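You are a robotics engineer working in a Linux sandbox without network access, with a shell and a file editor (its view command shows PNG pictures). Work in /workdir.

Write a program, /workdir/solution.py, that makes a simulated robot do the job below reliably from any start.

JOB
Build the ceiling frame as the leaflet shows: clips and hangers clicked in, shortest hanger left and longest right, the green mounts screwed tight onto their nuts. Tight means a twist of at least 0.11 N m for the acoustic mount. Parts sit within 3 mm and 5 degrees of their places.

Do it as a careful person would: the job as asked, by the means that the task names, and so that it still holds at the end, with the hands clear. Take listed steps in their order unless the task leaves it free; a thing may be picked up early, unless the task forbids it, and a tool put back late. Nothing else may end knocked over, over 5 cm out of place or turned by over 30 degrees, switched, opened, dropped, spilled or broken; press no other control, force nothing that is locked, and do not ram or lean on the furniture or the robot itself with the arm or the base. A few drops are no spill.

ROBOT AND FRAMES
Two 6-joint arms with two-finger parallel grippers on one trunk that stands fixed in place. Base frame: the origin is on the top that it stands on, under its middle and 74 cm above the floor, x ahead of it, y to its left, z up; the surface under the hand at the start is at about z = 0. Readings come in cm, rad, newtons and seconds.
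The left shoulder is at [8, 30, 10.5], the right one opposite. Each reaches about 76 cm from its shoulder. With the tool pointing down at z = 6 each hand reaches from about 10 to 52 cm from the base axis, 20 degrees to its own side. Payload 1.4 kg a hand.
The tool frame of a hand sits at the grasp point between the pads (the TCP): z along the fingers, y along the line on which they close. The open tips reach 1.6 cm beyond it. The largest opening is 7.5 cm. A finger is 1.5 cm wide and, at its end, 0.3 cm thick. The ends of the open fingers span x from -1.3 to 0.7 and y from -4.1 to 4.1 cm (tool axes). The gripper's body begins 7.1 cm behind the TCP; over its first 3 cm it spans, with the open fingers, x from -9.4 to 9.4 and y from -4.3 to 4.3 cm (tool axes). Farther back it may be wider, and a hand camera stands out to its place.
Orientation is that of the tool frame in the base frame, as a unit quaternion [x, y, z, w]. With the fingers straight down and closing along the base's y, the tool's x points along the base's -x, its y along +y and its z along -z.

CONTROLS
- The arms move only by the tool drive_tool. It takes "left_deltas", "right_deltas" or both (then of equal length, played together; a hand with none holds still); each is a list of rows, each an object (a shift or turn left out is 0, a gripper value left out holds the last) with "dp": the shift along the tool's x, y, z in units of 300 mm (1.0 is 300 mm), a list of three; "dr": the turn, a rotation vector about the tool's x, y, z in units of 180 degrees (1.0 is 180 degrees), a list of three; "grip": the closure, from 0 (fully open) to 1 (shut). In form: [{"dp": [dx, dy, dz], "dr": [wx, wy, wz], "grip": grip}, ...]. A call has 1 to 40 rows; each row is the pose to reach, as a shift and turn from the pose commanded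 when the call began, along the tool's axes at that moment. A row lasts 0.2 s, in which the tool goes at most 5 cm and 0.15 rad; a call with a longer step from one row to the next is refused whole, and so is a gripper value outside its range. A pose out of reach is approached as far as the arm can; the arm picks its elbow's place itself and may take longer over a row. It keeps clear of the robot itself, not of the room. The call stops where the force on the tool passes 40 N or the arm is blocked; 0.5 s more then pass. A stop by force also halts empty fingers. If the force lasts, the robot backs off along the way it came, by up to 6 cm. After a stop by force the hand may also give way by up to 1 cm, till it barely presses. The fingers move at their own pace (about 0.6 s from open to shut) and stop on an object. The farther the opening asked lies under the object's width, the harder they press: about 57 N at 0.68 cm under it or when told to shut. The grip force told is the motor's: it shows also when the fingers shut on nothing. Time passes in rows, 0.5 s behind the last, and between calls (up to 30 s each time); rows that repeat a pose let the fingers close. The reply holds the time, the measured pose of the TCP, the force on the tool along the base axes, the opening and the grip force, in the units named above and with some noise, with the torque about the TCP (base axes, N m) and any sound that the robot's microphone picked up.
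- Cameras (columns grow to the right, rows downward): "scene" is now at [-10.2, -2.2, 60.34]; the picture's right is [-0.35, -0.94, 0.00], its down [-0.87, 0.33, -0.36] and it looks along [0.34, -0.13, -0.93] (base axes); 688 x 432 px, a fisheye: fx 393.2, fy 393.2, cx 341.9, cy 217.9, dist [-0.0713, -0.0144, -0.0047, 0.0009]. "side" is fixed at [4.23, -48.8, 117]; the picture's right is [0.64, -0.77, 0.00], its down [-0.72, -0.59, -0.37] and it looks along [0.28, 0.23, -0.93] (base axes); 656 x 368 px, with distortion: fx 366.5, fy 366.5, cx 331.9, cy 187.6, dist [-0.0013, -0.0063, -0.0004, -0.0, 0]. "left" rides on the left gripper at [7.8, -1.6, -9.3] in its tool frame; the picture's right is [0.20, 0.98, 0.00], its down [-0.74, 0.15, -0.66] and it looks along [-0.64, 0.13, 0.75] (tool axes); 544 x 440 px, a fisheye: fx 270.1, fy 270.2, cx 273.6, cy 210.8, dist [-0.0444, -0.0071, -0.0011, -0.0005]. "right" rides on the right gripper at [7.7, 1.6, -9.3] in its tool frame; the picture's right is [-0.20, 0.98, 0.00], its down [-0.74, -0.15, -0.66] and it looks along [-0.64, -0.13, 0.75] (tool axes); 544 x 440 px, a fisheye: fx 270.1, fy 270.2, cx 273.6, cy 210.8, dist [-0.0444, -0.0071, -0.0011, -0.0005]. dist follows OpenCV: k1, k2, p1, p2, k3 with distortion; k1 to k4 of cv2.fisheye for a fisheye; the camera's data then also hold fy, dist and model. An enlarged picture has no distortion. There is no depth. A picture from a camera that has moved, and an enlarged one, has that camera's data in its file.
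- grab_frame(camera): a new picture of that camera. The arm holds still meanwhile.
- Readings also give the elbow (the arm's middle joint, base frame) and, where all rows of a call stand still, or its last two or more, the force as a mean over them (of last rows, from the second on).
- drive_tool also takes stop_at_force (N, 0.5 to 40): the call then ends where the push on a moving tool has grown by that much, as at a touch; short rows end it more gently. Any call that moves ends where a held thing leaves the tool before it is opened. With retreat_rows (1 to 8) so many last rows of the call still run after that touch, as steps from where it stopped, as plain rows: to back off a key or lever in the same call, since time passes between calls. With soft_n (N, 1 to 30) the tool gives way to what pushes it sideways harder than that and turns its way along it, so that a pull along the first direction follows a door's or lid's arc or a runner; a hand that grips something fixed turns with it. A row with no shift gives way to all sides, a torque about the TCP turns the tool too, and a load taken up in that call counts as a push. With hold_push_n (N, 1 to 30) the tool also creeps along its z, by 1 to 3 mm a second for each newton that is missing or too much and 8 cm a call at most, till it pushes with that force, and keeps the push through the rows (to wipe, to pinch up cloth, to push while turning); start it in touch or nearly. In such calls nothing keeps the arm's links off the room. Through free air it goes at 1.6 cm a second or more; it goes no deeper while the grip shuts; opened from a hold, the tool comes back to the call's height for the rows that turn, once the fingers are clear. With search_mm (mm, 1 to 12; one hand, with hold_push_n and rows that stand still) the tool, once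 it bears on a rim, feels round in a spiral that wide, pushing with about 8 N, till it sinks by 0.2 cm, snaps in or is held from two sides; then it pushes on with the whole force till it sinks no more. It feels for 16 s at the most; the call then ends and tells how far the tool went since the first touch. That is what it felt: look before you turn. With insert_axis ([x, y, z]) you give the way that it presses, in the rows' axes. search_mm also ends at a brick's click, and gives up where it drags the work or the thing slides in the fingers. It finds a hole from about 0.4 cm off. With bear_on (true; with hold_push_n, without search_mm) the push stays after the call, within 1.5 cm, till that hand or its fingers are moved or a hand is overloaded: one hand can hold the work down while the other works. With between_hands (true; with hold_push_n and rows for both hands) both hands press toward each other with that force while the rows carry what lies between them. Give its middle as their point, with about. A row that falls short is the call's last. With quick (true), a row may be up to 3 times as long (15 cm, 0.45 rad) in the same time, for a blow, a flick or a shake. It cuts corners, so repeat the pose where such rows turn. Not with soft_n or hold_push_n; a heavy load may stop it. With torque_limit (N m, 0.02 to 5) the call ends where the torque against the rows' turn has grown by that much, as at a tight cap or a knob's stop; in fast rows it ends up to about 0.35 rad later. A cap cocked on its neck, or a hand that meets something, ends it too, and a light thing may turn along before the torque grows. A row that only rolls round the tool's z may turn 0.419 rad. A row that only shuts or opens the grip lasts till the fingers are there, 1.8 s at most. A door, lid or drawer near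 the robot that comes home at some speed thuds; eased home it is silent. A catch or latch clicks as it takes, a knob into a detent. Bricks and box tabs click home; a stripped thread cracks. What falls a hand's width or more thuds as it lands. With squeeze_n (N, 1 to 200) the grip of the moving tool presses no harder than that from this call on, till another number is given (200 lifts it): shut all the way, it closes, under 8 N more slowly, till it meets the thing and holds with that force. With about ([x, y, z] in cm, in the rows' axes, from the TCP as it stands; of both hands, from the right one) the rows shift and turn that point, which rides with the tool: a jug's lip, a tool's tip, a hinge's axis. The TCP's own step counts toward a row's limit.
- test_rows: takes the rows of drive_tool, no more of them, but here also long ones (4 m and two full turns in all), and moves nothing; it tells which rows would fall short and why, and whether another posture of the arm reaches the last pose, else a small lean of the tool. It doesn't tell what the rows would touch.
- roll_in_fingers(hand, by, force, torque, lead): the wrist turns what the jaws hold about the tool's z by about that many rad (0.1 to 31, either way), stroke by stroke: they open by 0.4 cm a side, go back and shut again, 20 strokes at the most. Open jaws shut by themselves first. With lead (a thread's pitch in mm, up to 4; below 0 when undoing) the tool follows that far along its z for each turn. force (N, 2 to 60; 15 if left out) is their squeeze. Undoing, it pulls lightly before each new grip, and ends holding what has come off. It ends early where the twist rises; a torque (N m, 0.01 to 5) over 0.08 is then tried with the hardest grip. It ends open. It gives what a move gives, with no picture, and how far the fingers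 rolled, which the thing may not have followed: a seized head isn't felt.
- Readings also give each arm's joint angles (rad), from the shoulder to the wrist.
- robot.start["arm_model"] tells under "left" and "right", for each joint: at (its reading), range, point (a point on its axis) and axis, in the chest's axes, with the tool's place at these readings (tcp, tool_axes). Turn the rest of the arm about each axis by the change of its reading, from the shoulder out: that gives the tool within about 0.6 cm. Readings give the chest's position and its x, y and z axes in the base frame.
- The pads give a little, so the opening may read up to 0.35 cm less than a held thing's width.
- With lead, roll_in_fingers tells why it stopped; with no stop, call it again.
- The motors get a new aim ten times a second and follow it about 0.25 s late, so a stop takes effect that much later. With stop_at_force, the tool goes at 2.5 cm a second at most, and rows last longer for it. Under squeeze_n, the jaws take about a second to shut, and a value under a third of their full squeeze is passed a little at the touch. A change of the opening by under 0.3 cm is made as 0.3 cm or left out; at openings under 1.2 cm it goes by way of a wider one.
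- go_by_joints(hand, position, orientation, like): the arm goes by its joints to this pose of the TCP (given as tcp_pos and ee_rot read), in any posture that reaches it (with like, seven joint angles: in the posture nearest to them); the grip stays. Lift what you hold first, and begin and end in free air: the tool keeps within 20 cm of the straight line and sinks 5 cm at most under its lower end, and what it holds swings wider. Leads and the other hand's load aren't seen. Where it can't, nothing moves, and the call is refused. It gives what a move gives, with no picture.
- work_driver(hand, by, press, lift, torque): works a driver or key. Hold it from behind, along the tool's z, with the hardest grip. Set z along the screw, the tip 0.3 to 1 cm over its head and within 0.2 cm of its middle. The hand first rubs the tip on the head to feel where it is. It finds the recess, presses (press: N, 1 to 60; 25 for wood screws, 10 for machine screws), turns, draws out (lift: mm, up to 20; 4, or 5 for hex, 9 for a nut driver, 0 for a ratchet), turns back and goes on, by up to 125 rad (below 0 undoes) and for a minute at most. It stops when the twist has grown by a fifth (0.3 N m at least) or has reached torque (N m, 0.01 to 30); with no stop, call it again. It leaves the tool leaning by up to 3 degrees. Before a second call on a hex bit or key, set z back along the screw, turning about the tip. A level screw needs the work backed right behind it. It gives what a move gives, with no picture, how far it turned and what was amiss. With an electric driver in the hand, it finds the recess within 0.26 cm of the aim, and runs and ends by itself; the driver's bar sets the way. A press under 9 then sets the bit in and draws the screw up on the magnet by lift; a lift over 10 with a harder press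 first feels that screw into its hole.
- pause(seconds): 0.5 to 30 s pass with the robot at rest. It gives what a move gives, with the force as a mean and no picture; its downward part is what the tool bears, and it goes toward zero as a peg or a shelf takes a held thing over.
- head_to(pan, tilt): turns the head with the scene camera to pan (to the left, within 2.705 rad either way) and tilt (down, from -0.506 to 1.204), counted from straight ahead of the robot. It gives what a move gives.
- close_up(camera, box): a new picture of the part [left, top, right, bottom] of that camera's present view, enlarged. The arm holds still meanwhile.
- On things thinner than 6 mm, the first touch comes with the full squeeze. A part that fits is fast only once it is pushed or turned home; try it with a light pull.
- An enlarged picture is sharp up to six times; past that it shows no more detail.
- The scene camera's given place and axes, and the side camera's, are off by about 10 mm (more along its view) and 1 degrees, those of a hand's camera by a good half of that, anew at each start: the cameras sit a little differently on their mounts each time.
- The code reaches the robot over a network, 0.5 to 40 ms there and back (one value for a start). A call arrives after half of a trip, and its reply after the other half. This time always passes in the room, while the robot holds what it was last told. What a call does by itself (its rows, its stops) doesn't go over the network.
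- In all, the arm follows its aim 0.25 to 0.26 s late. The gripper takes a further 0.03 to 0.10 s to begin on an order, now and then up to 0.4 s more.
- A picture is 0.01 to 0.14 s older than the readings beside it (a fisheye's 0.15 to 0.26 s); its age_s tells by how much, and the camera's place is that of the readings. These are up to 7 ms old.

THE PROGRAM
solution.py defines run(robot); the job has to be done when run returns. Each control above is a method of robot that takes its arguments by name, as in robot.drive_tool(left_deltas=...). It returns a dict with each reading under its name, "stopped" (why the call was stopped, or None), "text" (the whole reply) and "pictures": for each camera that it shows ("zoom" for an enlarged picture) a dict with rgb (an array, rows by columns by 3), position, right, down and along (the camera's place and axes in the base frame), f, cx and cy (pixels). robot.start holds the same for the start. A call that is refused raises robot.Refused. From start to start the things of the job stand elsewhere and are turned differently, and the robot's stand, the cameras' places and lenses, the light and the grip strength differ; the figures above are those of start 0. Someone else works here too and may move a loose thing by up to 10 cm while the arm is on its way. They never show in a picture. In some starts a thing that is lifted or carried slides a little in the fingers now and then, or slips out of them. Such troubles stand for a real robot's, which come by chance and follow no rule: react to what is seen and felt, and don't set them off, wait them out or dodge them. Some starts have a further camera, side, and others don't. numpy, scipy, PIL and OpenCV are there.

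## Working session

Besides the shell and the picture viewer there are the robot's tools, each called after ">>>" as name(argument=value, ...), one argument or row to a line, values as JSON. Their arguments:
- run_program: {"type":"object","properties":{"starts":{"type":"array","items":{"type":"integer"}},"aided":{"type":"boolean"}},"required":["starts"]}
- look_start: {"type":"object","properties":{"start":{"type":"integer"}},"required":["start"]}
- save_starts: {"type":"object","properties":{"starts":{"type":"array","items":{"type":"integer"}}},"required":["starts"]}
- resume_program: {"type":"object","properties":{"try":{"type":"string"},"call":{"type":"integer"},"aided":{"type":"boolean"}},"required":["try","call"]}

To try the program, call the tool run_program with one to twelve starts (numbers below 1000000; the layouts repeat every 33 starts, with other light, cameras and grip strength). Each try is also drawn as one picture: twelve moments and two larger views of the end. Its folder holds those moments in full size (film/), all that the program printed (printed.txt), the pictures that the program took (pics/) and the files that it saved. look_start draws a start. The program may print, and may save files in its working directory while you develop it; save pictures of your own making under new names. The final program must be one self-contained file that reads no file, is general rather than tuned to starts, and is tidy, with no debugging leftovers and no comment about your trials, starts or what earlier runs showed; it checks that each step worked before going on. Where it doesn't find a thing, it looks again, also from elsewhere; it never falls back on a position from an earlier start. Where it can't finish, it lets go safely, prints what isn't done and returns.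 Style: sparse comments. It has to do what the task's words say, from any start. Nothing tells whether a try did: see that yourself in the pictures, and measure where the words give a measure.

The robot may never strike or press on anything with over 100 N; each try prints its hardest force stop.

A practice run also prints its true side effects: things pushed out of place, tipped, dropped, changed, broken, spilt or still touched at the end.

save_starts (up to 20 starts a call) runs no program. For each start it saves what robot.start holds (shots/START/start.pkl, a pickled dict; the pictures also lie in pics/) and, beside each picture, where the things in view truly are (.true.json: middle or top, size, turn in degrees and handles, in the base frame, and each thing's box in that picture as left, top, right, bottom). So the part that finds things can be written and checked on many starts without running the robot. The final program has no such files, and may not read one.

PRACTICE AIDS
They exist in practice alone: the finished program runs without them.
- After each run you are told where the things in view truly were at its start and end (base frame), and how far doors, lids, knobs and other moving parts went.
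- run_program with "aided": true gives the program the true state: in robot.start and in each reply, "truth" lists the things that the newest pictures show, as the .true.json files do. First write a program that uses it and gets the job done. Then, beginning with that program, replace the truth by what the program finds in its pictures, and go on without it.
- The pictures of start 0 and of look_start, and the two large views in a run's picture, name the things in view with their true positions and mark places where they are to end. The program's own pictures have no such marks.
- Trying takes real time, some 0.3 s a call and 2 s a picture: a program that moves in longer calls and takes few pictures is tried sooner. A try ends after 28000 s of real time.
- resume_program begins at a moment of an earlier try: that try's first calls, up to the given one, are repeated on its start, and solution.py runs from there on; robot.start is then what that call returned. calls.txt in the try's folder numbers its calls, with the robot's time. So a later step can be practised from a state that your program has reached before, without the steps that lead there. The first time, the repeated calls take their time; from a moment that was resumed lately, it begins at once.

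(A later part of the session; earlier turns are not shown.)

```bash
cd /workdir; cat src/60_planning.py src/70_job.py
```

```text
# ---------------------------------------------------------------- planning

BACK = shift(z=-4)


def clearance(arm, q, obstacles, opening, held=None):
    """The least distance between the arm, with what it holds, and anything else."""
    middles, radii = arm.balls(q, opening, held)
    shoulder, elbow = (T[..., None, :3, 3] for T in arm.frames(q)[1:3])
    offset, upper = middles[..., 6:, :] - shoulder, elbow - shoulder
    along = np.clip((offset * upper).sum(-1, keepdims=True) / 26.4 ** 2, 0, 1)
    own = (np.linalg.norm(offset - along * upper, axis=-1) - radii[6:] - 3.5).min(-1)
    return np.minimum(own, (np.minimum(middles[..., 2], obstacles.distance(middles)) - radii).min(-1))


def route(arm, goal, obstacles, opening, random):
    """Joint angles to pass through on a clear way to goal."""
    start = arm.q()
    ends = np.array([start, goal])
    room = clearance(arm, ends, obstacles, opening, arm.held)
    ends_at = arm.frames(ends)[-1][:, :3, 3]

    def clear(path):
        q = between(path, 0.03)
        away = np.linalg.norm(arm.frames(q)[-1][:, None, :3, 3] - ends_at, axis=-1)
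        wanted = np.minimum((room + away / 5 - 0.2).min(1), 2.0)
        return all((clearance(arm, q[k::4], obstacles, opening, arm.held) >= wanted[k::4]).all()
                   for k in range(min(4, len(q))))

    for wildness in (0.0, 0.04, 0.08, 0.15, 0.3, 0.5, 0.8):
        paths = []
        for _ in range(60 if wildness else 1):
            vias = start + np.outer((random.uniform(0, 0.35), random.uniform(0.65, 1)), goal - start)
            vias += wildness * (random.normal(size=6) * 0.5 + random.normal(size=(2, 6)) * 0.5
                                + [0, -1.0, 0, -0.6, 0, 0]) * [0.5, 1, 1, 1, 0.5, 1]
            paths.append([start, *np.clip(vias, LOW + 0.03, HIGH - 0.03), goal])
        for path in sorted(paths, key=lambda path: np.abs(np.diff(path, axis=0)).sum()):
            if clear(path):
                return path
    raise Trouble('no clear way for the arm')


def effort(arm, tools):
    """How awkward each tool pose is for the arm; infinite where it is out of reach or too near the table."""
    v = arm.calibration.values
    q = joints(arm.base @ twist(v[:6]), tools) - v[6:12]
    spare = np.minimum(room_in_joints(q), q[..., 2] - 0.17) - (0.015 if arm.held else 0.035)
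    low = hand_balls(5, arm.side)[[0, 1, 2, 3, -11, -10, -1]]
    free = (spare > 0) & ((apply(tools, low[:, :3])[..., 2] - low[:, 3]).min(-1) > 0.1)
    return np.where(free, 1.5 * (1 + tools[..., 2, 2]) + 0.02 / (np.abs(spare) + 0.02), np.inf)


def opening_for(arm, tools, width, obstacles):
    """The widest of a few openings with which the hand has room in these poses, or None."""
    for opening in np.minimum(width + np.array([2.2, 1.6, 1.1]), 7.5):
        if clearance(arm, arm.solve(np.array(tools)), obstacles, opening).min() > 0.1:
            return opening


class Hop:
    """One carry of a part: by which arm, in which grasp, to which pose, and that in a rest or at a place."""

    def __init__(self, cost, part, arm, grasp, pose, rest, place=None):
        self.cost, self.part, self.arm, self.grasp = cost, part, arm, grasp
        self.pose, self.rest, self.place = pose, rest, place


def free_spots(table, part, obstacles, random, room):
    """Poses and rests on the table in which the part has room, many of them near where it is."""
    spots = []
    for rest in part.kind.rests[:2 if part.kind in HANGERS else 1]:
        poses = turn('z', random.integers(24, size=4000) * 15 * DEG)
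        poses[:, :2, 3] = random.uniform((8, -70), (56, 70), (4000, 2))
        poses[::4, :2, 3] = random.normal(part.middle()[:2], 9, (1000, 2))
        feet = apply(poses @ rest, part.kind.balls[:, :3]) * [1, 1, 0]
        free = table.on_top(feet, 10).all(1) & (obstacles.distance(feet).min(1) > room)
        spots += [(pose @ rest, rest, None) for pose in poses[free][:150 if part.kind is MOUNT else 700]]
    return spots


def plan(table, arms, part, places, random, regrasps, price):
    """The first hop of the best way to bring a part to one of the places, by way of the table if need be."""
    kind, obstacles = part.kind, table.obstacles(but=[part])
    stops = [(part.pose, part.rest, None)]
    stops += free_spots(table, part, obstacles, random, 4 - price / 3) if regrasps else []
    spots = len(stops)
    stops += [(table.jig @ place @ alike, None, place) for place in places for alike in kind.alike[:2]]
    grasps = [grasp for grasp in kind.grasps if grasp.price <= price] + [part.grasp] * part.held()
    holds = np.array([grasp.pose for grasp in grasps])
    holds[-1] = inv(part.in_hand) if part.held() else holds[-1]
    tools = np.array([stop[0] for stop in stops])[:, None] @ holds
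    above = tools @ BACK
    above[1:spots] = shift(z=2) @ tools[1:spots] @ shift(z=-1)
    above[spots:] = shift(z=kind.entry + 1.5) @ tools[spots:]
    cost = np.array([effort(arm, tools) + effort(arm, above) for arm in arms]) + [grasp.price for grasp in grasps]
    cost[:, spots:] *= [2 if grasp.final else np.inf for grasp in grasps]
    cost[:, np.outer([stop[1] is not part.rest for stop in stops], [grasp.rough for grasp in grasps])] = np.inf
    for a, arm in enumerate(arms):
        for tool in arm.failed:
            cost[a] += 2.0 * (np.abs(tools - tool) < [0.15, 0.15, 0.15, 1.5]).all((2, 3))
    checked = set()
    if part.held():
        first = [arm.held is part for arm in arms].index(True), 0, len(grasps) - 1
        cost[:, 0], cost[first] = np.inf, 0
        checked.add(first)

    def passes(a, p, g):
        if (a, p, g) not in checked:
            checked.add((a, p, g))
            way = tools[p, g], tools[p, g] @ shift(z=-1), above[p, g]
            if not opening_for(arms[a], way, grasps[g].width - 0.3 * (p >= spots), obstacles):
                cost[a, p, g] = np.inf
        return np.isfinite(cost[a, p, g])

    for _ in range(600):
        ahead = [np.r_[np.full(spots, np.inf), np.zeros(len(stops) - spots)]]
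        for _ in range(1 + regrasps):
            holding = (cost + ahead[-1][:, None])[:, 1:].min(1)
            ahead.append(np.minimum(ahead[0], 2.5 + (cost + holding[:, None]).min((0, 2))))
        total, p, hops = ahead[-1][0], 0, []
        if not np.isfinite(total):
            return None
        for remaining in ahead[-2::-1]:
            if p < spots:
                then = cost + remaining[:, None]
                then[:, 0] = np.inf
                a, g = np.unravel_index((cost[:, p] + then.min(1)).argmin(), holding.shape)
                hops.append((a, g, p, then[a, :, g].argmin()))
                p = hops[-1][3]
        if all([passes(a, p, g) and passes(a, to, g) for a, g, p, to in hops]):
            a, g, _, to = hops[0]
            return Hop(total, part, arms[a], grasps[g], *stops[to])
    return None


def next_hop(table, arms, parts, places, random):
    """The best hop for any of the parts; simple ways are tried first."""
    for regrasps, price in ((0, 0.8), (2, 0.8), (4, 4)):
        hops = [hop for part in parts if (hop := plan(table, arms, part, places, random, regrasps, price))]
        if hops:
            return min(hops, key=lambda hop: hop.cost)


def turning_range(arm, seat, obstacles):
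    """The longest row of tool poses, clockwise, in which the arm can hold the mount that sits at seat."""
    best = []
    for lean in range(0, 49, 6):
        grasps = pinches((0, 0, 2.85), 3.8, range(180, -360, -6), [lean], 0.8)
        tools = shift(*seat[:3, 3]) @ np.array([grasp.pose for grasp in grasps])
        q = arm.solve(np.array([tools, shift(z=1.5) @ tools]))
        free = ((room_in_joints(q) > 0.04) & (q[..., 2] > 0.25)).all(0) & (clearance(arm, q[0], obstacles, 5) > 0.6)
        ends = np.flatnonzero(np.diff(np.r_[0, free, 0])).reshape(-1, 2)
        for first, last in ends:
            if last - first > 1.1 * len(best):
                best = tools[first:last]
    return best
# ---------------------------------------------------------------- finding things and getting about

class Worker:
    def __init__(self, robot):
        self.link = Link(robot)
        self.head = Head(self.link)
        self.arms = [Arm(self.link, name) for name in ('left', 'right')]
        self.table = Table()
        self.random = np.random.default_rng(0)

    def other(self, arm):
        return self.arms[self.arms[0] is arm]

    def withdraw(self, arm):
        """Backs the hand off: upward or, with empty fingers, along them if that is clearer."""
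        ways = [(4, 0), (3, 0.5)] + ([] if arm.held else [(3, 1.5), (2, 3), (0.3, 4)])
        tools = np.array([[shift(z=up * t) @ arm.tool() @ shift(z=-back * t) for t in (0.2, 0.5, 1)]
                          for up, back in ways])
        q = arm.solve(tools)
        room = clearance(arm, q, self.table.obstacles(), arm.read('grip_width'), arm.held).sum(1)
        arm.go(tools[(room + 50 * np.minimum(room_in_joints(q).min(1), 0)).argmax(), -1], step=1.0)

    def travel(self, arm, goal, opening=None):
        obstacles = self.table.obstacles(arm=self.other(arm))
        widest = max(arm.read('grip_width'), opening or 0)
        if clearance(arm, arm.q(), obstacles, widest, arm.held) < 0.4:
            self.withdraw(arm)
        for _ in range(3):
            reply = arm.follow(route(arm, goal, obstacles, widest, self.random), opening=opening)
            if reply['stopped']:
                raise Trouble(f'the {arm.name} arm was stopped: {reply["stopped"]}')
            if gap(arm.read_tool(), chain(arm.base, goal)[-1])[0] < 2.0:
                return
        raise Trouble(f'the {arm.name} arm falls short')

    def tucked(self, arm):
        """Folded up over the table, in line with the head's sight where parts may lie beyond."""
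        outward = self.table.jig is not None and arm.side * self.table.jig[1, 3] > -12
        return np.array([(1.0 if outward else 0.3) * arm.side, -0.3, 1.8, 1.3, 0, 0])

    def park(self, arm):
        if np.abs(arm.q() - self.tucked(arm)).max() > 0.1:
            self.travel(arm, self.tucked(arm))

    def arm_bodies(self):
        return [(arm.silhouette(), np.eye(4)) for arm in self.arms]

    def find_jig(self):
        table = self.table
        for arm in self.arms:
            arm.follow([arm.q(), self.tucked(arm)])
        for y in (0, 25, -25, 45, -45):
            look = self.head.look_at(36, y, 200)
            for spot in Scan(look.view, look.camera, (10, 65, y - 55, y + 55)).best(JIG, np.arange(-30, 31, 2) * DEG, 2):
                fit = look.find(JIG, spot, spread((1.5, 1.5, 0.02), (0.05, 0.05, 2)), self.arm_bodies(), 3)
                if fit.score > 0.45 and fit.count > 400:
                    table.jig = flat(*fit.world[:2, 3], heading(fit.world))
                    look.learn(fit, table.jig, FIXED)
                    look = self.head.look_at(table.jig[0, 3] + 25, table.jig[1, 3], 200)
                    self.learn_from_jig(look, self.arm_bodies())
                    behind = table.jig @ shift(17.2) @ turn('y', 32 * DEG)
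                    table.leaflet = look.find(LEAFLET, behind, spread((0.5, 2, 0.5), 1.5), self.arm_bodies(), 4).world
                    return
        raise Trouble('the jig is not to be seen')

    def learn_from_jig(self, look, bodies=(), searches=1):
        fit = look.find(self.table.frame, self.table.jig, FIXED, bodies, searches)
        good = fit.score > 0.36 and fit.count > 150 and fit.surprise < 8
        if good:
            look.learn(fit, self.table.jig, FIXED)
        return fit if good else None

    def viewpoints(self, arm, aim, near, far):
        """Joint angles from which the hand camera sees aim past the fingers, the steepest view first."""
        yaw, out, aside, roll = self.random.uniform((-15, -50, -30, -115), (15, 15, 30, 115), (1500, 4)).T * DEG
        bearing = np.arctan2(*(aim - arm.base[:3, 3])[1::-1])
        tools = turn('z', bearing + yaw) @ turn('y', out) @ turn('x', aside) @ turn('z', roll) @ DOWN
        cameras = tools @ arm.mount @ turn('x', 10 * DEG)
        tools[:, :3, 3] = aim - cameras[:, :3, 2] * self.random.uniform(near, far, (1500, 1)) - cameras[:, :3, 3]
        q = arm.solve(tools)
        good = (room_in_joints(q) > 0.12) & (q[:, 2] > 0.4) & (tools[:, 2, 3] > 8) & (cameras[:, 2, 2] < -0.5)
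        q = q[good][np.argsort(cameras[good, 2, 2])]
        return q[clearance(arm, q, self.table.obstacles(arm=self.other(arm)), 7.5) > 4] if len(q) else q

    def view(self, aim, near=20, far=30, arm=None):
        """Takes a hand to where its camera looks at aim; returns the arm, or None if neither gets there."""
        for arm in [arm] if arm else sorted(self.arms, key=lambda arm: -arm.side * aim[1]):
            self.park(self.other(arm))
            q = self.viewpoints(arm, aim, near, far)[:20]
            if len(q):
                self.calibrate(arm)
                way = np.abs(q - arm.q()).sum(1)
                self.travel(arm, q[(way + 9 * (way < 0.7)).argmin()], 7.5)
                return arm

    def calibrate(self, arm):
        """Finds the hand camera's place from the fingers, and the arm's errors from views of the jig."""
        if arm.ready:
            return
        near = np.clip(apply(inv(self.table.jig), [arm.base[:3, 3]]), (0, -7, 2), (0, 7, 2))
        q = self.viewpoints(arm, apply(self.table.jig, near)[0], 24, 40)
        apart = np.abs(q - np.median(q, 0)).sum(1)
        apart, views, eyes = apart.max() - apart + 9, 0, []
        for _ in range(10):
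            goal = q[apart.argmax()]
            apart = np.minimum(apart, np.abs(q - goal).sum(1))
            self.travel(arm, goal, 6.0)
            if eyes is not None:
                eyes = None if arm.find_fingers(eyes) else eyes
            look = arm.look(apply(self.table.jig, JIG.starts))
            views += self.learn_from_jig(look, searches=4 if views < 3 else 2) is not None
            if views >= 5 and eyes is None:
                arm.ready = True
                return
        raise Trouble(f'the {arm.name} hand camera does not find its bearings')

    def missing(self):
        """The kinds of which fewer parts are known than the frame needs."""
        needed = [kind for step in STEPS for kind, _ in step]
        known = [part.kind for part in self.table.loose + self.table.fitted]
        return [kind for kind in dict.fromkeys(needed)
                if sum(k in kind.family for k in known) < sum(k in kind.family for k in needed)]

    def search(self, look, closer, every_way, around=None):
        """Adds the missing parts that a picture shows and a closer one confirms."""
        table, by_head = self.table, closer == self.head.zoom
        arms = self.arm_bodies() if by_head else []
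        for part in spot_parts(look, table, self.missing(), arms + [(table.frame, table.jig)], every_way, around):
            if part.kind in self.missing() and not any(overlap(part, known) for known in table.loose):
                near = closer(part.middle() + (part.corners() - part.middle()) * 1.3)
                if recognise(near, part, arms + table.bodies()) and not any(overlap(part, p) for p in table.loose):
                    part.vague = by_head or part.kind in CHANNELS
                    table.loose.append(part)
        return not self.missing()

    def confirm(self):
        """Looks with the hand cameras at the parts that are vaguely known, and forgets what is not there."""
        table = self.table
        while vague := [part for part in table.loose if part.vague]:
            first = max(vague, key=lambda part: part.middle()[1])
            far = 24 if first.kind in CHANNELS else 18
            for _ in range(2):
                arm = self.view(first.middle(), far, far + 10)
                for part in vague if arm else ():
                    if part.vague and (part is first or arm.has_in_view(part)):
                        part.vague = not recognise(arm.look(part.corners(), 50), part, table.bodies(but=part), 0.6)
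                if not first.vague:
                    break
            else:
                table.loose.remove(first)

    def search_by_hand(self, spots):
        for spot in spots:
            aim = np.r_[spot[:2], 1.0]
            arm = self.view(aim, 24, 34)
            if arm and self.search(arm.look([aim], 200), lambda points: arm.look(points, 50), True, aim):
                return True

    def search_by_head(self, tiles, every_way):
        for tile in tiles:
            look = self.head.look_at(*tile)
            if len(self.head.calibration.poses) < 6:
                self.learn_from_jig(look, self.arm_bodies())
            if self.search(look, self.head.zoom, every_way):
                return True

    def survey(self, near=None):
        """Looks over the table, from the place near outward, till no part is missing."""
        x, y = self.table.jig[:2, 3]
        tiles = [(x - 8, y)] + [(u, y + v) for v in (22, 48, -22, -48) for u in (18, 50)]
        spots = [(u, y + v * s) for s in SIDES for v in (56, 42, 27) for u in (14, 32, 50)]
        spots += [(x - 21, y + 10), (x - 21, y - 10)]
        if near is not None:
            if self.search_by_hand([near]):
                return self.confirm()
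            tiles = [near[:2]] + sorted(tiles, key=lambda tile: np.linalg.norm(tile - near[:2]))
            spots.sort(key=lambda spot: np.linalg.norm(spot - near[:2]))
        for arm in self.arms:
            self.park(arm)
        self.search_by_head(tiles, near is not None)
        self.confirm()
        if self.missing():
            self.search_by_hand(spots)
            self.confirm()
```

```bash
cd /workdir; cat src/80_skills.py; cat dev/debug.py; cat dev/lg.sh dev/fits.py dev/cmp.py dev/sim.py
```

```text
# ---------------------------------------------------------------- handling

GRIPPED = spread((0.25, 0.06, 0.25), (1.5, 3, 1.5))
TIGHT = 0.5  # N m as read; well over what is asked plus the wrist's own friction


class Builder(Worker):
    def sight(self, arm, part):
        """Finds a loose part with the hand camera; returns its pose as the arm has to aim at it."""
        look = arm.look(part.corners(), 70)
        fit = recognise(look, part, self.table.bodies(but=part), 0.7 if part.vague else 0.4)
        if not fit:
            raise Lost(part)
        part.vague = False
        return look.seen(fit)

    def look_at_held(self, arm, points=()):
        """Measures how the part sits in the fingers, in a picture that also takes in points."""
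        part = arm.held
        look = arm.look(np.vstack([part.corners(arm.tool() @ part.in_hand), *points]), 70)
        fits = []
        for widening in (1, 12):
            fits.append(look.view.locate(part.kind.shape, inv(arm.eye()) @ part.in_hand,
                                         moved(GRIPPED * widening, inv(part.in_hand)), look.riders, 2 + widening // 4))
            if fits[0].score > 0.48:
                break
        fit = fits[-1] if fits[-1].score > fits[0].score + 0.04 else fits[0]
        if fit.score < 0.33:
            part.grasp = Grasp(part.grasp.pose, part.grasp.width, False, 2)
            raise Trouble(f'the {part.kind.name} is not seen in the fingers')
        part.in_hand = arm.eye() @ fit.pose
        look.riders.append((part.kind.shape, fit.pose, 0.1))
        return look

    def pick(self, arm, part, grasp):
        kind, tool = part.kind, part.pose @ grasp.pose
        opening = opening_for(arm, [tool, tool @ shift(z=-1), tool @ BACK], grasp.width, self.table.obstacles([part]))
        self.travel(arm, arm.solve(tool @ BACK), opening)
        for back in (2, 0):
            seen = self.sight(arm, part)
            if part.kind is not kind or np.greater(gap(tool, part.pose @ grasp.pose), (1.0, 8)).any():
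                return
            there = arm.reach(seen @ grasp.pose @ shift(z=-back), step=0.7, within=0.15 + back / 10)
        if not there:
            raise Trouble(f'the fingers do not get to the {kind.name}')
        tool = arm.tool()
        width = arm.grip(0, squeeze_n=200)
        if width < 0.3 or abs(width - grasp.width + 0.1) > (1.5 if grasp.rough else 0.35):
            arm.grip(opening)
            raise Trouble(f'the fingers have missed the {kind.name}')
        part.in_hand, part.grasp, arm.held = inv(tool) @ seen, grasp, part
        part.in_hand[1, 3] -= apply(part.in_hand, [grasp.pose[:3, 3]])[0, 1]
        self.withdraw(arm)
        if not grasp.rough:
            self.look_at_held(arm)

    def let_go(self, arm, more):
        part = arm.release()
        arm.grip(min(arm.read('grip_width') + more, 7.5))
        part.vague = True
        self.withdraw(arm)

    def put_down(self, arm, pose, rest):
        part = arm.held
        self.travel(arm, arm.solve(shift(z=2) @ pose @ inv(part.in_hand) @ shift(z=-1)))
        if not part.grasp.rough:
            self.look_at_held(arm)
        goal = pose @ inv(part.in_hand)
        arm.reach(shift(z=1.2) @ goal, within=0.5)
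        arm.go(shift(z=0.6) @ goal, step=0.4)
        met = arm.feel_down(2.2)
        log('DOWN', met, (arm.tool() - goal)[:3, 3])
        part.rest = rest
        self.let_go(arm, 2.2)
        part.lay(part.pose)

    def find_frame(self, look):
        fit = look.find(self.table.frame, self.table.jig, FIXED, (), 2)
        if fit.score < 0.3 and fit.count > 60:
            raise Trouble('the jig is not seen from the hand')
        look.learn(fit, self.table.jig, FIXED)
        return fit.pose

    def aim(self, arm, place):
        """The tool pose, as the arm has to aim, that has the held part at its place in the jig."""
        part, table = arm.held, self.table
        look = self.look_at_held(arm, [part.corners(table.jig @ place)])
        frame = self.find_frame(look)
        if part.kind is MOUNT:
            hanger = min(table.fitted, key=lambda other: gap(other.place, place)[0] + 99 * (other.kind not in HANGERS))
            fit = look.view.locate(hanger.kind.shape, frame @ hanger.place, spread((0.15, 0.08, 0.04), 0.5), look.riders)
            frame = fit.pose @ inv(hanger.place) if fit.score > 0.4 else frame
        goal = look.camera @ frame @ place @ inv(part.in_hand)
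        if not np.isfinite(effort(arm, goal)):
            raise Trouble(f'the {part.kind.name} cannot be fitted as it is held')
        return goal

    def line_up(self, arm, place):
        """Brings the held part to just over its place; returns the tool pose that has it home."""
        part, entry = arm.held, arm.held.kind.entry
        self.travel(arm, arm.solve(shift(z=entry + 1.5) @ self.table.jig @ place @ inv(part.in_hand)))
        goal = self.aim(arm, place)
        for _ in range(4):
            arm.reach(shift(z=entry + 0.5) @ goal, step=0.7, within=0.07)
            goal = self.aim(arm, place)
            off = (arm.tool() @ part.in_hand - goal @ part.in_hand)[:3, 3]
            log('LINEUP', off, untwist(arm.tool() @ inv(goal))[3:] / DEG)
            if np.hypot(*off[:2]) < 0.15 and gap(arm.tool(), goal)[1] < 1.5:
                break
        return goal

    def hook_in(self, arm, goal):
        """Tilts the clip, lays its lower leg against the short channel and rights it over the other side."""
        way = [(0.35, 3.6, 6), (0.35, 3.5, 12), (0.35, 3.0, 12), (0.35, 2.6, 12), (0.35, 2.35, 12), (0, 2.35, 12),
               (-0.3, 2.35, 12), (-0.6, 2.35, 12), (-0.6, 2.35, 12), (-0.6, 2.25, 8), (-0.6, 2.1, 4),
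               (-0.6, 1.9, 0), (-0.5, 1.5, 0), (-0.2, 1.1, 0), (0, 0.7, 0), (0, 0.4, 0)]
        clip = arm.held.in_hand
        ways = [np.array([goal @ clip @ shift(s * (2.45 + out), 0, up) @ turn('y', s * tilt * DEG)
                          @ shift(-2.45 * s) @ inv(clip) for out, up, tilt in way]) for s in SIDES]
        arm.trace(max(ways, key=lambda tools: room_in_joints(arm.solve(tools)).min()))

    def press_home(self, arm, snaps):
        """Pushes harder and harder till one more snap is heard."""
        q, force = arm.q(), 0
        while self.link.snaps == snaps and force < 42:
            force += 6
            if arm.push(q, force - 6, force)['stopped']:
                break
        else:
            arm.push(q, force, 0)
        log('PRESS', force, self.link.snaps > snaps)
        if self.link.snaps == snaps:
            raise Trouble(f'the {arm.held.kind.name} does not click in')

    def inspect(self, arm, part, place):
        """Checks that a part lies at its place; where it does not, notes how it lies."""
        table, home = self.table, self.table.jig @ place
        look = arm.look(part.corners(home), 90)
        riders = list(look.riders)
        look.riders.append((part.kind.shape, inv(look.camera) @ home, 0.1))
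        frame = self.find_frame(look)
        fit = look.view.locate(part.kind.shape, frame @ place, spread(0.3, 2), riders + [(table.frame, frame, 0)], 3)
        log('INSPECT', part.kind.name, '%.2f' % fit.score, fit.count, deg(untwist(inv(frame @ place) @ fit.pose)))
        if fit.score < 0.33:
            raise Lost(part)
        part.rest, part.pose = None, table.jig @ inv(frame) @ fit.pose
        if np.greater(gap(home, part.pose), (0.4, 3.5)).any():
            raise Trouble(f'the {part.kind.name} does not lie in its place')

    def fit(self, arm, pose, place):
        """Lowers the held part into its place, which it is to fill in this pose, and clicks it in if it clicks."""
        part, turned = arm.held, inv(self.table.jig) @ pose
        kind, snaps = part.kind, self.link.snaps
        goal = self.line_up(arm, turned)
        if kind is CLIP:
            self.hook_in(arm, goal)
        else:
            arm.go(shift(z=1.1 if kind is MOUNT else 0.6) @ goal, step=0.3)
        met = arm.feel_down(2.0)
        height = (arm.tool() - goal)[2, 3]
        log('SEATED', met, (arm.tool() - goal)[:3, 3])
        if height > (0.7 if kind is MOUNT else 0.45) and self.link.snaps == snaps:
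            raise Trouble(f'the {kind.name} does not go in')
        if kind is CLIP or kind in HANGERS:
            self.press_home(arm, snaps)
        self.let_go(arm, 1.0)
        if kind in CHANNELS:
            self.inspect(arm, part, turned)
        self.table.fit_in(part, place)

    def screw_down(self, part):
        """Turns a mount down its rod, stroke by stroke, till it is tight."""
        table = self.table
        tools, arm = max(((turning_range(arm, part.pose, table.obstacles([part])), arm) for arm in self.arms),
                         key=lambda pair: len(pair[0]))
        if len(tools) < 6:
            raise Trouble('there is no room to turn the mount')
        if not self.prepare(arm):
            return
        self.travel(arm, arm.solve(shift(z=1.5) @ tools[0] @ shift(z=-1.5)), 5.6)
        look = arm.look(part.corners(), 110)
        frame = self.find_frame(look)
        fit = look.view.locate(MOUNT.shape, frame @ part.place @ shift(z=0.2), spread(0.15, (0.3, 0.3, 0.01)), look.riders)
        if fit.score < 0.3:
            raise Trouble('the mount is not seen on its rod')
        axis = shift(*look.seen(fit)[:3, 3])
        log('MOUNT', arm.name, len(tools) * 6, '%.2f' % fit.score, untwist(inv(frame @ part.place) @ fit.pose)[:3])
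        tools = shift(*(axis - part.pose)[:3, 3] - (0, 0, 0.15)) @ tools
        arm.reach(tools[0], step=0.7, within=0.2)
        turned, stiff = 0, False
        while not part.fast and turned < 7 * 360:
            if abs(arm.grip(0, squeeze_n=30 if stiff else 16) - 3.7) > 0.3:
                break
            if stiff:
                for _ in range(15):
                    arm.trace([axis @ turn('z', -2 * DEG) @ inv(axis) @ arm.tool()] * 4)
                    part.fast = arm.read('wrist_torque')[2] > TIGHT
                    if part.fast:
                        break
                stiff = False
            else:
                stiff = bool(arm.trace([*tools[1:], tools[-1]], torque_limit=0.15)['stopped'])
            at = gap(tools, arm.tool())[1].argmin()
            turned += 6 * max(at, 2)
            arm.grip(4.9)
            if not part.fast:
                arm.trace([*tools[at::-1], tools[0]])
        log('TURNED', turned, part.fast)
        arm.grip(5.6, squeeze_n=200)
        self.withdraw(arm)
        if not part.fast:
            raise Trouble('the mount does not get tight')

    def prepare(self, arm):
        """Clears the way for an arm and calibrates it; tells whether plans made for it before still hold."""
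        ready = arm.ready
        self.park(self.other(arm))
        self.calibrate(arm)
        return ready

    def advance(self):
        """Does the next thing that the frame needs."""
        table = self.table
        for part in table.fitted:
            if not part.fast:
                return self.screw_down(part)
        kind = table.undone()[0][0]
        places = [place for other, place in table.undone() if other is kind][:1 if kind is MOUNT else None]
        holder = next((arm for arm in self.arms if arm.held), None)
        parts = [holder.held] if holder else [part for part in table.loose if part.kind is kind]
        if not parts:
            for part in table.loose:
                part.vague |= part.kind in kind.family
            return self.survey()
        hop = next_hop(table, self.arms, parts, places, self.random)
        log('HOP', describe(hop))
        if hop is None and holder:
            return self.put_down(holder, holder.held.pose, holder.held.rest)
        if hop is None:
            parts[0].vague = True
            self.confirm()
            raise Trouble(f'no way is found to bring the {kind.name} to its place')
        try:
            if hop.place is not None and holder:
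                self.fit(holder, hop.pose, hop.place)
            elif holder:
                self.put_down(holder, hop.pose, hop.rest)
            elif self.prepare(hop.arm):
                self.pick(hop.arm, hop.part, hop.grasp)
        except Trouble:
            hop.arm.failed.append((hop.pose if holder else hop.part.pose) @ hop.grasp.pose)
            raise

    def persist(self, action, *arguments):
        """Carries an action out; a part that goes missing on the way is looked for."""
        try:
            action(*arguments)
        except Lost as lost:
            print('Setback:', lost)
            self.table.loose.remove(lost.part)
            self.persist(self.survey, lost.part.middle())
        except Trouble as trouble:
            print('Setback:', trouble)

    def finish(self):
        """Sets down what is still held and takes the hands clear."""
        for arm in self.arms:
            if arm.held:
                self.persist(self.put_down, arm, arm.held.pose, arm.held.rest)
            self.persist(self.park, arm)

    def build(self):
        self.find_jig()
        self.persist(self.survey)
        patience = 0
        while (left := len(self.table.undone())) and patience < 24:
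            self.persist(self.advance)
            patience = patience + 1 if len(self.table.undone()) == left else 0
        self.finish()


def run(robot):
    builder = Builder(robot)
    try:
        builder.build()
    except Trouble as trouble:
        print('Stopped:', trouble)
    undone = [kind.name for kind, _ in builder.table.undone()]
    print('Not done: ' + ', '.join(undone) if undone else 'The ceiling frame is built.')
# ---- development hooks (never part of the final program)
import pickle, sys, time, traceback
np.set_printoptions(precision=2, suppress=True, linewidth=200)
LOG = open('log.txt', 'w'); FITS = []; META = {}; STATE = {'n': 0, 'clock': 0, 'truth': None}
_print = print
def log(*a):
    _print('%4d %6.1f' % (STATE['n'], STATE['clock']), *a, file=LOG); LOG.flush()
def deg(x): return np.r_[x[:3], x[3:] / DEG]
def name_of(shape):
    for k in [LONG, SHORT, CLIP, MOUNT] + HANGERS:
        if k.shape is shape: return k.name
    return 'leaflet' if shape is LEAFLET else 'frame' if len(shape.solids) > 30 else 'other%d' % len(shape.solids)
_call = Link.__call__
def call(self, name, **k):
    STATE['n'] += 1
    r = _call(self, name, **k); STATE['clock'] = r.get('clock', STATE['clock'])
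    if 'truth' in r: STATE['truth'] = r['truth']
    if name not in ('close_up', 'head_to', 'pause'):
        h = k.get('hand') or ('left' if 'left_deltas' in k else 'right'); opts = {a: b for a, b in k.items() if 'deltas' not in a}
        extra = [l for l in r['text'].split('\n') if l.strip() and not l.startswith(('clock', 'left_', 'right_', 'chest', 'head', 'truth')) and 'joints allow' not in l and not (l.startswith('stops so far') and len(l) < 20)]
        log(' .', name[:5], h[0], len(k.get(h + '_deltas', ())), opts or '', np.array(r[h + '_tcp_pos']), 'F', np.array(r[h + '_wrist_force']), 'M', np.array(r[h + '_wrist_torque']), 'w', r[h + '_grip_width'], r[h + '_finger_force'], ' | '.join(extra)[:400])
    return r
Link.__call__ = call
_picture = Link.picture
def picture(self, camera, *a, **k):
    v = _picture(self, camera, *a, **k); v.n = STATE['n']; v.cam = camera
    cv2.imwrite('p%d.jpg' % v.n, v.rgb[..., ::-1], [1, 97]); META[v.n] = (v.f, v.centre, v.given); return v
Link.picture = picture
_locate = View.locate
def locate(self, shape, prior, cov, cover=(), searches=2):
    f = _locate(self, shape, prior, cov, cover, searches); who = sys._getframe(2).f_code.co_name
    if who != 'spot_parts':
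        log(' fit', self.cam, 'pic', self.n, name_of(shape), 's %.2f n %d p %.0f sur %.1f' % (f.score, f.count, f.proof, f.surprise), deg(untwist(inv(prior) @ f.pose)))
        FITS.append((self.n, name_of(shape), f.score, self.outline(shape, f.pose, cover, 3)[1].astype('f2'), prior, cov, f.pose, f.information, [(c[0].solids if len(c[0].solids) < 30 else len(c[0].solids), c[1], c[2]) for c in cover] if self.cam != 'scene' else None))
    return f
View.locate = locate
def traced(cls, *names):
    for n in names:
        def wrap(fn, n=n):
            def g(self, *a, **k):
                log('>', n, *[getattr(x, 'name', None) or getattr(getattr(x, 'kind', None), 'name', '') for x in a])
                try: return fn(self, *a, **k)
                except Trouble as e: log('! trouble in', n, e); raise
            return g
        if hasattr(cls, n): setattr(cls, n, wrap(getattr(cls, n)))
traced(Worker, 'find_jig', 'survey', 'confirm', 'search_by_hand', 'search_by_head')
def dump(w=None):
    pickle.dump(FITS, open('fits.pkl', 'wb')); pickle.dump(META, open('meta.pkl', 'wb'))

traced(Builder, 'pick', 'put_down', 'fit', 'screw_down')
def describe(hop):
    if hop is None: return 'none'
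    T = hop.pose @ hop.grasp.pose; P = hop.part.pose @ hop.grasp.pose
    return '%s %s %s lean %.0f to %s lean %.0f w %.1f%s %s cost %.1f' % (hop.part.kind.name, hop.arm.name, hop.part.middle().round(1), np.arccos(-P[2, 2].clip(-1, 1)) / DEG, T[:3, 3].round(1), np.arccos(-T[2, 2].clip(-1, 1)) / DEG, hop.grasp.width, ' rough' * hop.grasp.rough, 'PLACE' if hop.place is not None else 'spot', hop.cost)
def print(*a, **k):
    log('PRINT', *a); _print('%d:' % STATE['n'], *a, **k)
_advance = Builder.advance
def advance(self):
    self.link('pause', seconds=0.5); checkpoint(self); _advance(self)
Builder.advance = advance
_survey = Worker.survey
def survey(self, *a):
    _survey(self, *a); log('KNOWN', ' '.join('%s(%.0f,%.0f)' % (p.kind.name[0] + p.kind.name.split()[-1][:2], *p.middle()[:2]) for p in self.table.loose), 'missing', [k.name for k in self.missing()])
Worker.survey = survey
_run = run
def run(robot):
    t0 = time.time()
    try: _run(robot)
    except Exception: traceback.print_exc(limit=-4, file=sys.stdout)
    finally: dump(); _print('real %.0f s, cpu %.0f s' % (time.time() - t0, time.process_time()))
KINDS = [LONG, SHORT, CLIP, MOUNT] + HANGERS
def shared(w):
    return [w.link, JIG] + KINDS + [r for k in KINDS for r in k.rests] + [p for s in STEPS for _, p in s] + [w.head.calibration.model] + w.arms + [Part, Table, Shape, Hop, Grasp]
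def checkpoint(w, **more):
    S = shared(w)
    class P(pickle.Pickler):
        def persistent_id(self, o): return next((i for i, x in enumerate(S) if x is o), None)
    cal = lambda c: {k: v for k, v in c.__dict__.items() if k != 'model'}
    with open('cp_%d.pkl' % STATE['n'], 'wb') as f:
        P(f).dump(dict(table=w.table, head=cal(w.head.calibration), arms=[({k: v for k, v in a.__dict__.items() if k != 'calibration'}, cal(a.calibration)) for a in w.arms], more=more, lenses={k: {**v, 'rgb': v['rgb'].shape} for k, v in w.link.start['pictures'].items()}))
def restore(robot, folder, n):
    class R:
        start = pickle.load(open('/workdir/shots/0/start.pkl', 'rb')); Refused = robot.Refused
    w = Builder(R); S = shared(w)
    class U(pickle.Unpickler):
        def persistent_load(self, i): return S[i]
    d = U(open('/workdir/runs/%s/cp_%d.pkl' % (folder, n), 'rb')).load()
    w.table = d['table']; w.head.calibration.__dict__.update(d['head'])
    for a, (own, cal) in zip(w.arms, d['arms']): a.__dict__.update(own); a.calibration.__dict__.update(cal)
    w.link.robot = robot; w.link.start = {'pictures': {k: {**v, 'rgb': np.zeros(v['rgb']) if isinstance(v['rgb'], tuple) else v['rgb']} for k, v in d['lenses'].items()}}; STATE['n'] = n
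    w.link.readings = robot.start
    return w, d['more']
def truth_of(name):
    return [(t['centre'], t.get('yaw'), t.get('tilt')) for t in STATE['truth'] or [] if name in t['name']]
#!/bin/bash
# usage: lg.sh [run] [grep -v pattern]
d=${1:-$(ls -d /workdir/runs/* | tail -1)}
grep -v "> park\|> calib\|> sight${2:+\\|$2}" $d/log.txt | cut -c1-${W:-220}
exec(open('/workdir/dev/env.py').read())
d=sys.argv[1]; F=pickle.load(open(d+'/fits.pkl','rb')); sc=float(sys.argv[2]); ims=[]
def picfile(n):
    import os
    if os.path.exists(d+'/p%d.jpg'%n): return d+'/p%d.jpg'%n
    calls=[int(l.split()[0]) for l in open(d+'/calls.txt') if 'close_up' in l]
    return sorted(glob.glob(d+'/pics/*zoom.png'))[calls.index(n)]
for a in sys.argv[3:]:
    n=int(a.split(':')[0]); im=cv2.imread(picfile(n))[...,::-1].copy(); im=np.clip((im/255.)**.75*255,0,255).astype('u1'); best={}
    for f in F:
        if f[0]==n and (':' not in a or a.split(':')[1] in f[1]) and f[2]>=best.get(f[1],(0,0,-1))[2]: best[f[1]]=f
    im=cv2.resize(im,None,fx=sc,fy=sc,interpolation=cv2.INTER_AREA if sc<1 else cv2.INTER_CUBIC)
    for i,f in enumerate(best.values()):
        col=[(0,255,0),(255,0,255),(0,255,255),(255,0,0)][i%4]; u=((f[3].astype(float)+.5)*sc).astype(int); im[u[:,1].clip(0,len(im)-1),u[:,0].clip(0,len(im)-1)]=col
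        cv2.putText(im,'%s %.2f'%(f[1],f[2]),(3,30+14*i),0,.45,col,1)
    cv2.putText(im,str(n),(3,14),0,.45,(255,255,0),1); ims.append(im)
show(ims,min(len(ims),max(1,1650//ims[0].shape[1])))
exec(open('/workdir/dev/sim.py').read())
for d in sys.argv[1:]:
    d=d.rstrip('/').split('/')[-1]; s=int(d.split('start')[1])%33; n=min(int(f.split('_')[-1][:-4]) for f in glob.glob(f'/workdir/runs/{d}/cp_*.pkl'))
    w,_=resume(d,n); T=world(s).table; back=T.jig@inv(w.table.jig); left=list(w.table.loose); out=[]
    for p in T.loose:
        dist=[np.linalg.norm((apply(back,[q.middle()])[0]-p.middle())[:2]) for q in left]; i=int(np.argmin(dist)) if dist else None
        if i is None or dist[i]>4: out.append('MISSED %s%s'%(p.kind.name,p.middle()[:2].round())); continue
        q=left.pop(i)
        if q.kind is not p.kind: out.append('WRONG %s as %s'%(p.kind.name,q.kind.name))
        elif dist[i]>0.8: out.append('%s off %.1f'%(p.kind.name,dist[i]))
    print(d,'calls',n,out,'extra',[(q.kind.name,q.middle()[:2].round()) for q in left],open(f'/workdir/runs/{d}/printed.txt').read().strip().split('\n')[-1])
exec(open('/workdir/dev/env.py').read())
class FakeRobot:
    class Refused(Exception): pass
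    def __init__(self,s): self.start=pickle.load(open(f'/workdir/shots/{s}/start.pkl','rb'))
NAMES={'long channel':LONG,'short channel':SHORT,'saddle clip':CLIP,'acoustic mount':MOUNT,**{k.name:k for k in HANGERS}}
def part_of(t):
    k=NAMES[t['name']]; rest=k.rests[0]
    return Part(k,rest,flat(*t['centre'][:2],t['yaw']*DEG)@rest)
def world(s):
    w=Worker(FakeRobot(s)); B=pickle.load(open('/workdir/out/boards.pkl','rb'))[s]
    w.table.jig=flat(36 if B[0,3]>32.5 else 30,B[1,3],heading(B)); w.table.leaflet=w.table.jig@shift(17.2)@turn('y',32*DEG)
    w.table.loose=[part_of(t) for t in json.load(open(f'/workdir/shots/{s}/pics/000_scene.true.json'))['things']]
    for p in w.table.loose: p.vague=False
    for a in w.arms: a.ready=True
    return w
def resume(folder,n):
    import os; os.chdir('/tmp'); g=globals()
    if 'restore' not in g: exec(open('/workdir/dev/debug.py').read(),g)
    class R(FakeRobot):
        def pause(self,seconds): return {**self.start,'text':'','stopped':None}
    return restore(R(0),folder,n)
```

```bash
cd /workdir; grep -n "hanger\|^.* > \|KNOWN" runs/027_start0/log.txt | cut -c1-150 | grep -v " \. " | awk '{$1=$1};1' | cut -d' ' -f1-16 | head -120
```

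```text
1: 0 0.0 > find_jig
7: 6 6.3 > survey
9: 7 8.7 > search_by_head
27: 19 16.7 fit scene pic 19 short hanger s 0.50 n 291 p 6 sur
28: 19 16.7 fit scene pic 19 medium hanger s 0.26 n 311 p -7 sur
29: 19 16.7 fit scene pic 19 long hanger s 0.20 n 322 p -6 sur
30: 20 16.7 fit scene pic 20 short hanger s 0.33 n 307 p 0 sur
31: 20 16.7 fit scene pic 20 medium hanger s 0.35 n 304 p -2 sur
32: 20 16.7 fit scene pic 20 long hanger s 0.49 n 302 p 0 sur
38: 28 27.7 fit scene pic 28 medium hanger s 0.25 n 126 p -1 sur
39: 28 27.7 fit scene pic 28 short hanger s 0.18 n 116 p -2 sur
40: 28 27.7 fit scene pic 28 long hanger s 0.23 n 150 p 2 sur
41: 29 27.7 fit scene pic 29 short hanger s 0.34 n 309 p -1 sur
42: 29 27.7 fit scene pic 29 medium hanger s 0.45 n 289 p 0 sur
43: 29 27.7 fit scene pic 29 long hanger s 0.50 n 287 p 0 sur
45: 32 31.8 fit scene pic 32 medium hanger s 0.45 n 262 p 4 sur
46: 32 31.8 fit scene pic 32 short hanger s 0.32 n 239 p -3 sur
47: 32 31.8 fit scene pic 32 long hanger s 0.34 n 263 p 2 sur
48: 33 31.8 fit scene pic 33 short hanger s 0.32 n 304 p -1 sur
49: 33 31.8 fit scene pic 33 medium hanger s 0.31 n 310 p -2 sur
50: 33 31.8 fit scene pic 33 long hanger s 0.43 n 299 p 0 sur
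51: 41 46.5 > confirm
68: 56 80.1 fit left pic 56 short hanger s 0.50 n 351 p 7 sur
69: 56 80.1 fit left pic 56 medium hanger s 0.28 n 375 p -10 sur
70: 56 80.1 fit left pic 56 long hanger s 0.42 n 356 p -2 sur
72: 58 83.2 fit left pic 58 medium hanger s 0.35 n 351 p 2 sur
73: 58 83.2 fit left pic 58 short hanger s 0.26 n 328 p -5 sur
74: 58 83.2 fit left pic 58 long hanger s 0.28 n 326 p 5 sur
77: 61 85.3 fit left pic 61 medium hanger s 0.52 n 334 p 12 sur
78: 61 85.3 fit left pic 61 short hanger s 0.32 n 308 p -3 sur
79: 61 85.3 fit left pic 61 long hanger s 0.31 n 333 p 7 sur
114: 89 126.9 > search_by_hand
118: 94 133.3 fit left pic 94 long hanger s 0.44 n 181 p -0 sur
119: 94 133.3 fit left pic 94 short hanger s 0.37 n 147 p -1 sur
120: 94 133.3 fit left pic 94 medium hanger s 0.37 n 157 p -1 sur
121: 95 133.3 fit left pic 95 short hanger s 0.33 n 206 p -4 sur
122: 95 133.3 fit left pic 95 medium hanger s 0.33 n 222 p -3 sur
123: 95 133.3 fit left pic 95 long hanger s 0.41 n 254 p -0 sur
124: 96 133.3 fit left pic 96 medium hanger s 0.37 n 182 p -2 sur
125: 96 133.3 fit left pic 96 short hanger s 0.31 n 168 p -3 sur
126: 96 133.3 fit left pic 96 long hanger s 0.47 n 209 p 0 sur
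127: 97 133.3 fit left pic 97 medium hanger s 0.30 n 235 p -8 sur
128: 97 133.3 fit left pic 97 short hanger s 0.31 n 236 p -9 sur
129: 97 133.3 fit left pic 97 long hanger s 0.29 n 213 p -6 sur
130: 98 133.3 fit left pic 98 medium hanger s 0.15 n 224 p -4 sur
131: 98 133.3 fit left pic 98 short hanger s 0.16 n 216 p -0 sur
132: 98 133.3 fit left pic 98 long hanger s 0.12 n 243 p -11 sur
133: 99 133.3 fit left pic 99 long hanger s 0.28 n 193 p -7 sur
134: 99 133.3 fit left pic 99 short hanger s 0.29 n 171 p -12 sur
135: 99 133.3 fit left pic 99 medium hanger s 0.31 n 216 p -5 sur
136: 100 133.3 fit left pic 100 long hanger s 0.14 n 202 p -9 sur
137: 100 133.3 fit left pic 100 short hanger s 0.16 n 181 p -3 sur
138: 100 133.3 fit left pic 100 medium hanger s 0.16 n 194 p -7 sur
142: 105 142.0 fit left pic 105 short hanger s 0.19 n 123 p -1 sur
143: 105 142.0 fit left pic 105 medium hanger s 0.12 n 134 p -3 sur
144: 105 142.0 fit left pic 105 long hanger s 0.12 n 142 p -3 sur
161: 122 173.5 fit left pic 122 medium hanger s 0.18 n 84 p -1 sur
162: 122 173.5 fit left pic 122 short hanger s 0.20 n 77 p -0 sur
163: 122 173.5 fit left pic 122 long hanger s 0.14 n 84 p -1 sur
164: 123 173.5 fit left pic 123 medium hanger s 0.30 n 89 p 1 sur
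165: 123 173.5 fit left pic 123 short hanger s 0.30 n 85 p 1 sur
166: 123 173.5 fit left pic 123 long hanger s 0.28 n 73 p 1 sur
186: 140 193.1 fit right pic 140 short hanger s 0.17 n 123 p -2 sur
187: 140 193.1 fit right pic 140 medium hanger s 0.19 n 122 p -1 sur
188: 140 193.1 fit right pic 140 long hanger s 0.13 n 132 p -0 sur
196: 147 197.5 fit right pic 147 medium hanger s 0.22 n 101 p 0 sur
197: 147 197.5 fit right pic 147 short hanger s 0.14 n 101 p -1 sur
198: 147 197.5 fit right pic 147 long hanger s 0.18 n 98 p 0 sur
199: 148 197.5 fit right pic 148 medium hanger s 0.22 n 68 p -0 sur
200: 148 197.5 fit right pic 148 short hanger s 0.20 n 65 p -0 sur
201: 148 197.5 fit right pic 148 long hanger s 0.20 n 70 p -0 sur
203: 150 197.5 fit right pic 150 short hanger s 0.15 n 113 p -1 sur
204: 150 197.5 fit right pic 150 medium hanger s 0.17 n 122 p -1 sur
205: 150 197.5 fit right pic 150 long hanger s 0.12 n 127 p -1 sur
206: 151 197.5 fit right pic 151 long hanger s 0.23 n 66 p -1 sur
207: 151 197.5 fit right pic 151 short hanger s 0.23 n 57 p -0 sur
208: 151 197.5 fit right pic 151 medium hanger s 0.25 n 64 p -0 sur
211: 154 197.5 fit right pic 154 medium hanger s 0.16 n 123 p -1 sur
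212: 154 197.5 fit right pic 154 short hanger s 0.16 n 113 p -1 sur
213: 154 197.5 fit right pic 154 long hanger s 0.17 n 119 p -1 sur
214: 155 197.5 fit right pic 155 short hanger s 0.12 n 318 p -9 sur
215: 155 197.5 fit right pic 155 medium hanger s 0.11 n 338 p -9 sur
216: 155 197.5 fit right pic 155 long hanger s 0.14 n 359 p -10 sur
217: 156 197.5 fit right pic 156 short hanger s 0.12 n 130 p -2 sur
218: 156 197.5 fit right pic 156 medium hanger s 0.13 n 139 p -1 sur
219: 156 197.5 fit right pic 156 long hanger s 0.14 n 152 p -1 sur
224: 160 204.7 fit right pic 160 long hanger s 0.18 n 68 p -1 sur
225: 160 204.7 fit right pic 160 short hanger s 0.19 n 57 p -1 sur
226: 160 204.7 fit right pic 160 medium hanger s 0.22 n 63 p -1 sur
228: 162 204.7 fit right pic 162 long hanger s 0.23 n 74 p -1 sur
229: 162 204.7 fit right pic 162 short hanger s 0.23 n 68 p -0 sur
230: 162 204.7 fit right pic 162 medium hanger s 0.23 n 72 p -1 sur
231: 163 204.7 fit right pic 163 short hanger s 0.13 n 139 p -2 sur
232: 163 204.7 fit right pic 163 medium hanger s 0.16 n 150 p -1 sur
233: 163 204.7 fit right pic 163 long hanger s 0.13 n 158 p -1 sur
234: 164 204.7 fit right pic 164 medium hanger s 0.24 n 76 p 0 sur
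235: 164 204.7 fit right pic 164 short hanger s 0.18 n 68 p -1 sur
236: 164 204.7 fit right pic 164 long hanger s 0.20 n 81 p -0 sur
238: 167 210.4 fit right pic 167 short hanger s 0.17 n 108 p 0 sur
239: 167 210.4 fit right pic 167 medium hanger s 0.17 n 112 p -0 sur
240: 167 210.4 fit right pic 167 long hanger s 0.10 n 126 p -1 sur
241: 168 210.4 fit right pic 168 short hanger s 0.10 n 255 p -3 sur
242: 168 210.4 fit right pic 168 medium hanger s 0.13 n 247 p -0 sur
243: 168 210.4 fit right pic 168 long hanger s 0.11 n 244 p 0 sur
245: 171 215.2 fit right pic 171 long hanger s 0.20 n 96 p -3 sur
246: 171 215.2 fit right pic 171 short hanger s 0.21 n 56 p -3 sur
247: 171 215.2 fit right pic 171 medium hanger s 0.26 n 69 p -3 sur
260: 176 215.2 fit right pic 176 medium hanger s 0.20 n 138 p 0 sur
261: 176 215.2 fit right pic 176 short hanger s 0.18 n 130 p -1 sur
262: 176 215.2 fit right pic 176 long hanger s 0.13 n 148 p -1 sur
263: 177 215.2 fit right pic 177 long hanger s 0.24 n 79 p 2 sur
264: 177 215.2 fit right pic 177 short hanger s 0.18 n 71 p -2 sur
265: 177 215.2 fit right pic 177 medium hanger s 0.19 n 75 p -2 sur
266: 178 215.2 fit right pic 178 short hanger s 0.13 n 149 p -1 sur
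267: 178 215.2 fit right pic 178 medium hanger s 0.21 n 159 p 0 sur
268: 178 215.2 fit right pic 178 long hanger s 0.16 n 172 p -1 sur
269: 179 215.2 fit right pic 179 long hanger s 0.29 n 78 p 3 sur
270: 179 215.2 fit right pic 179 short hanger s 0.20 n 70 p -2 sur
271: 179 215.2 fit right pic 179 medium hanger s 0.25 n 74 p 2 sur
273: 182 222.8 fit right pic 182 long hanger s 0.14 n 36 p 0 sur
```

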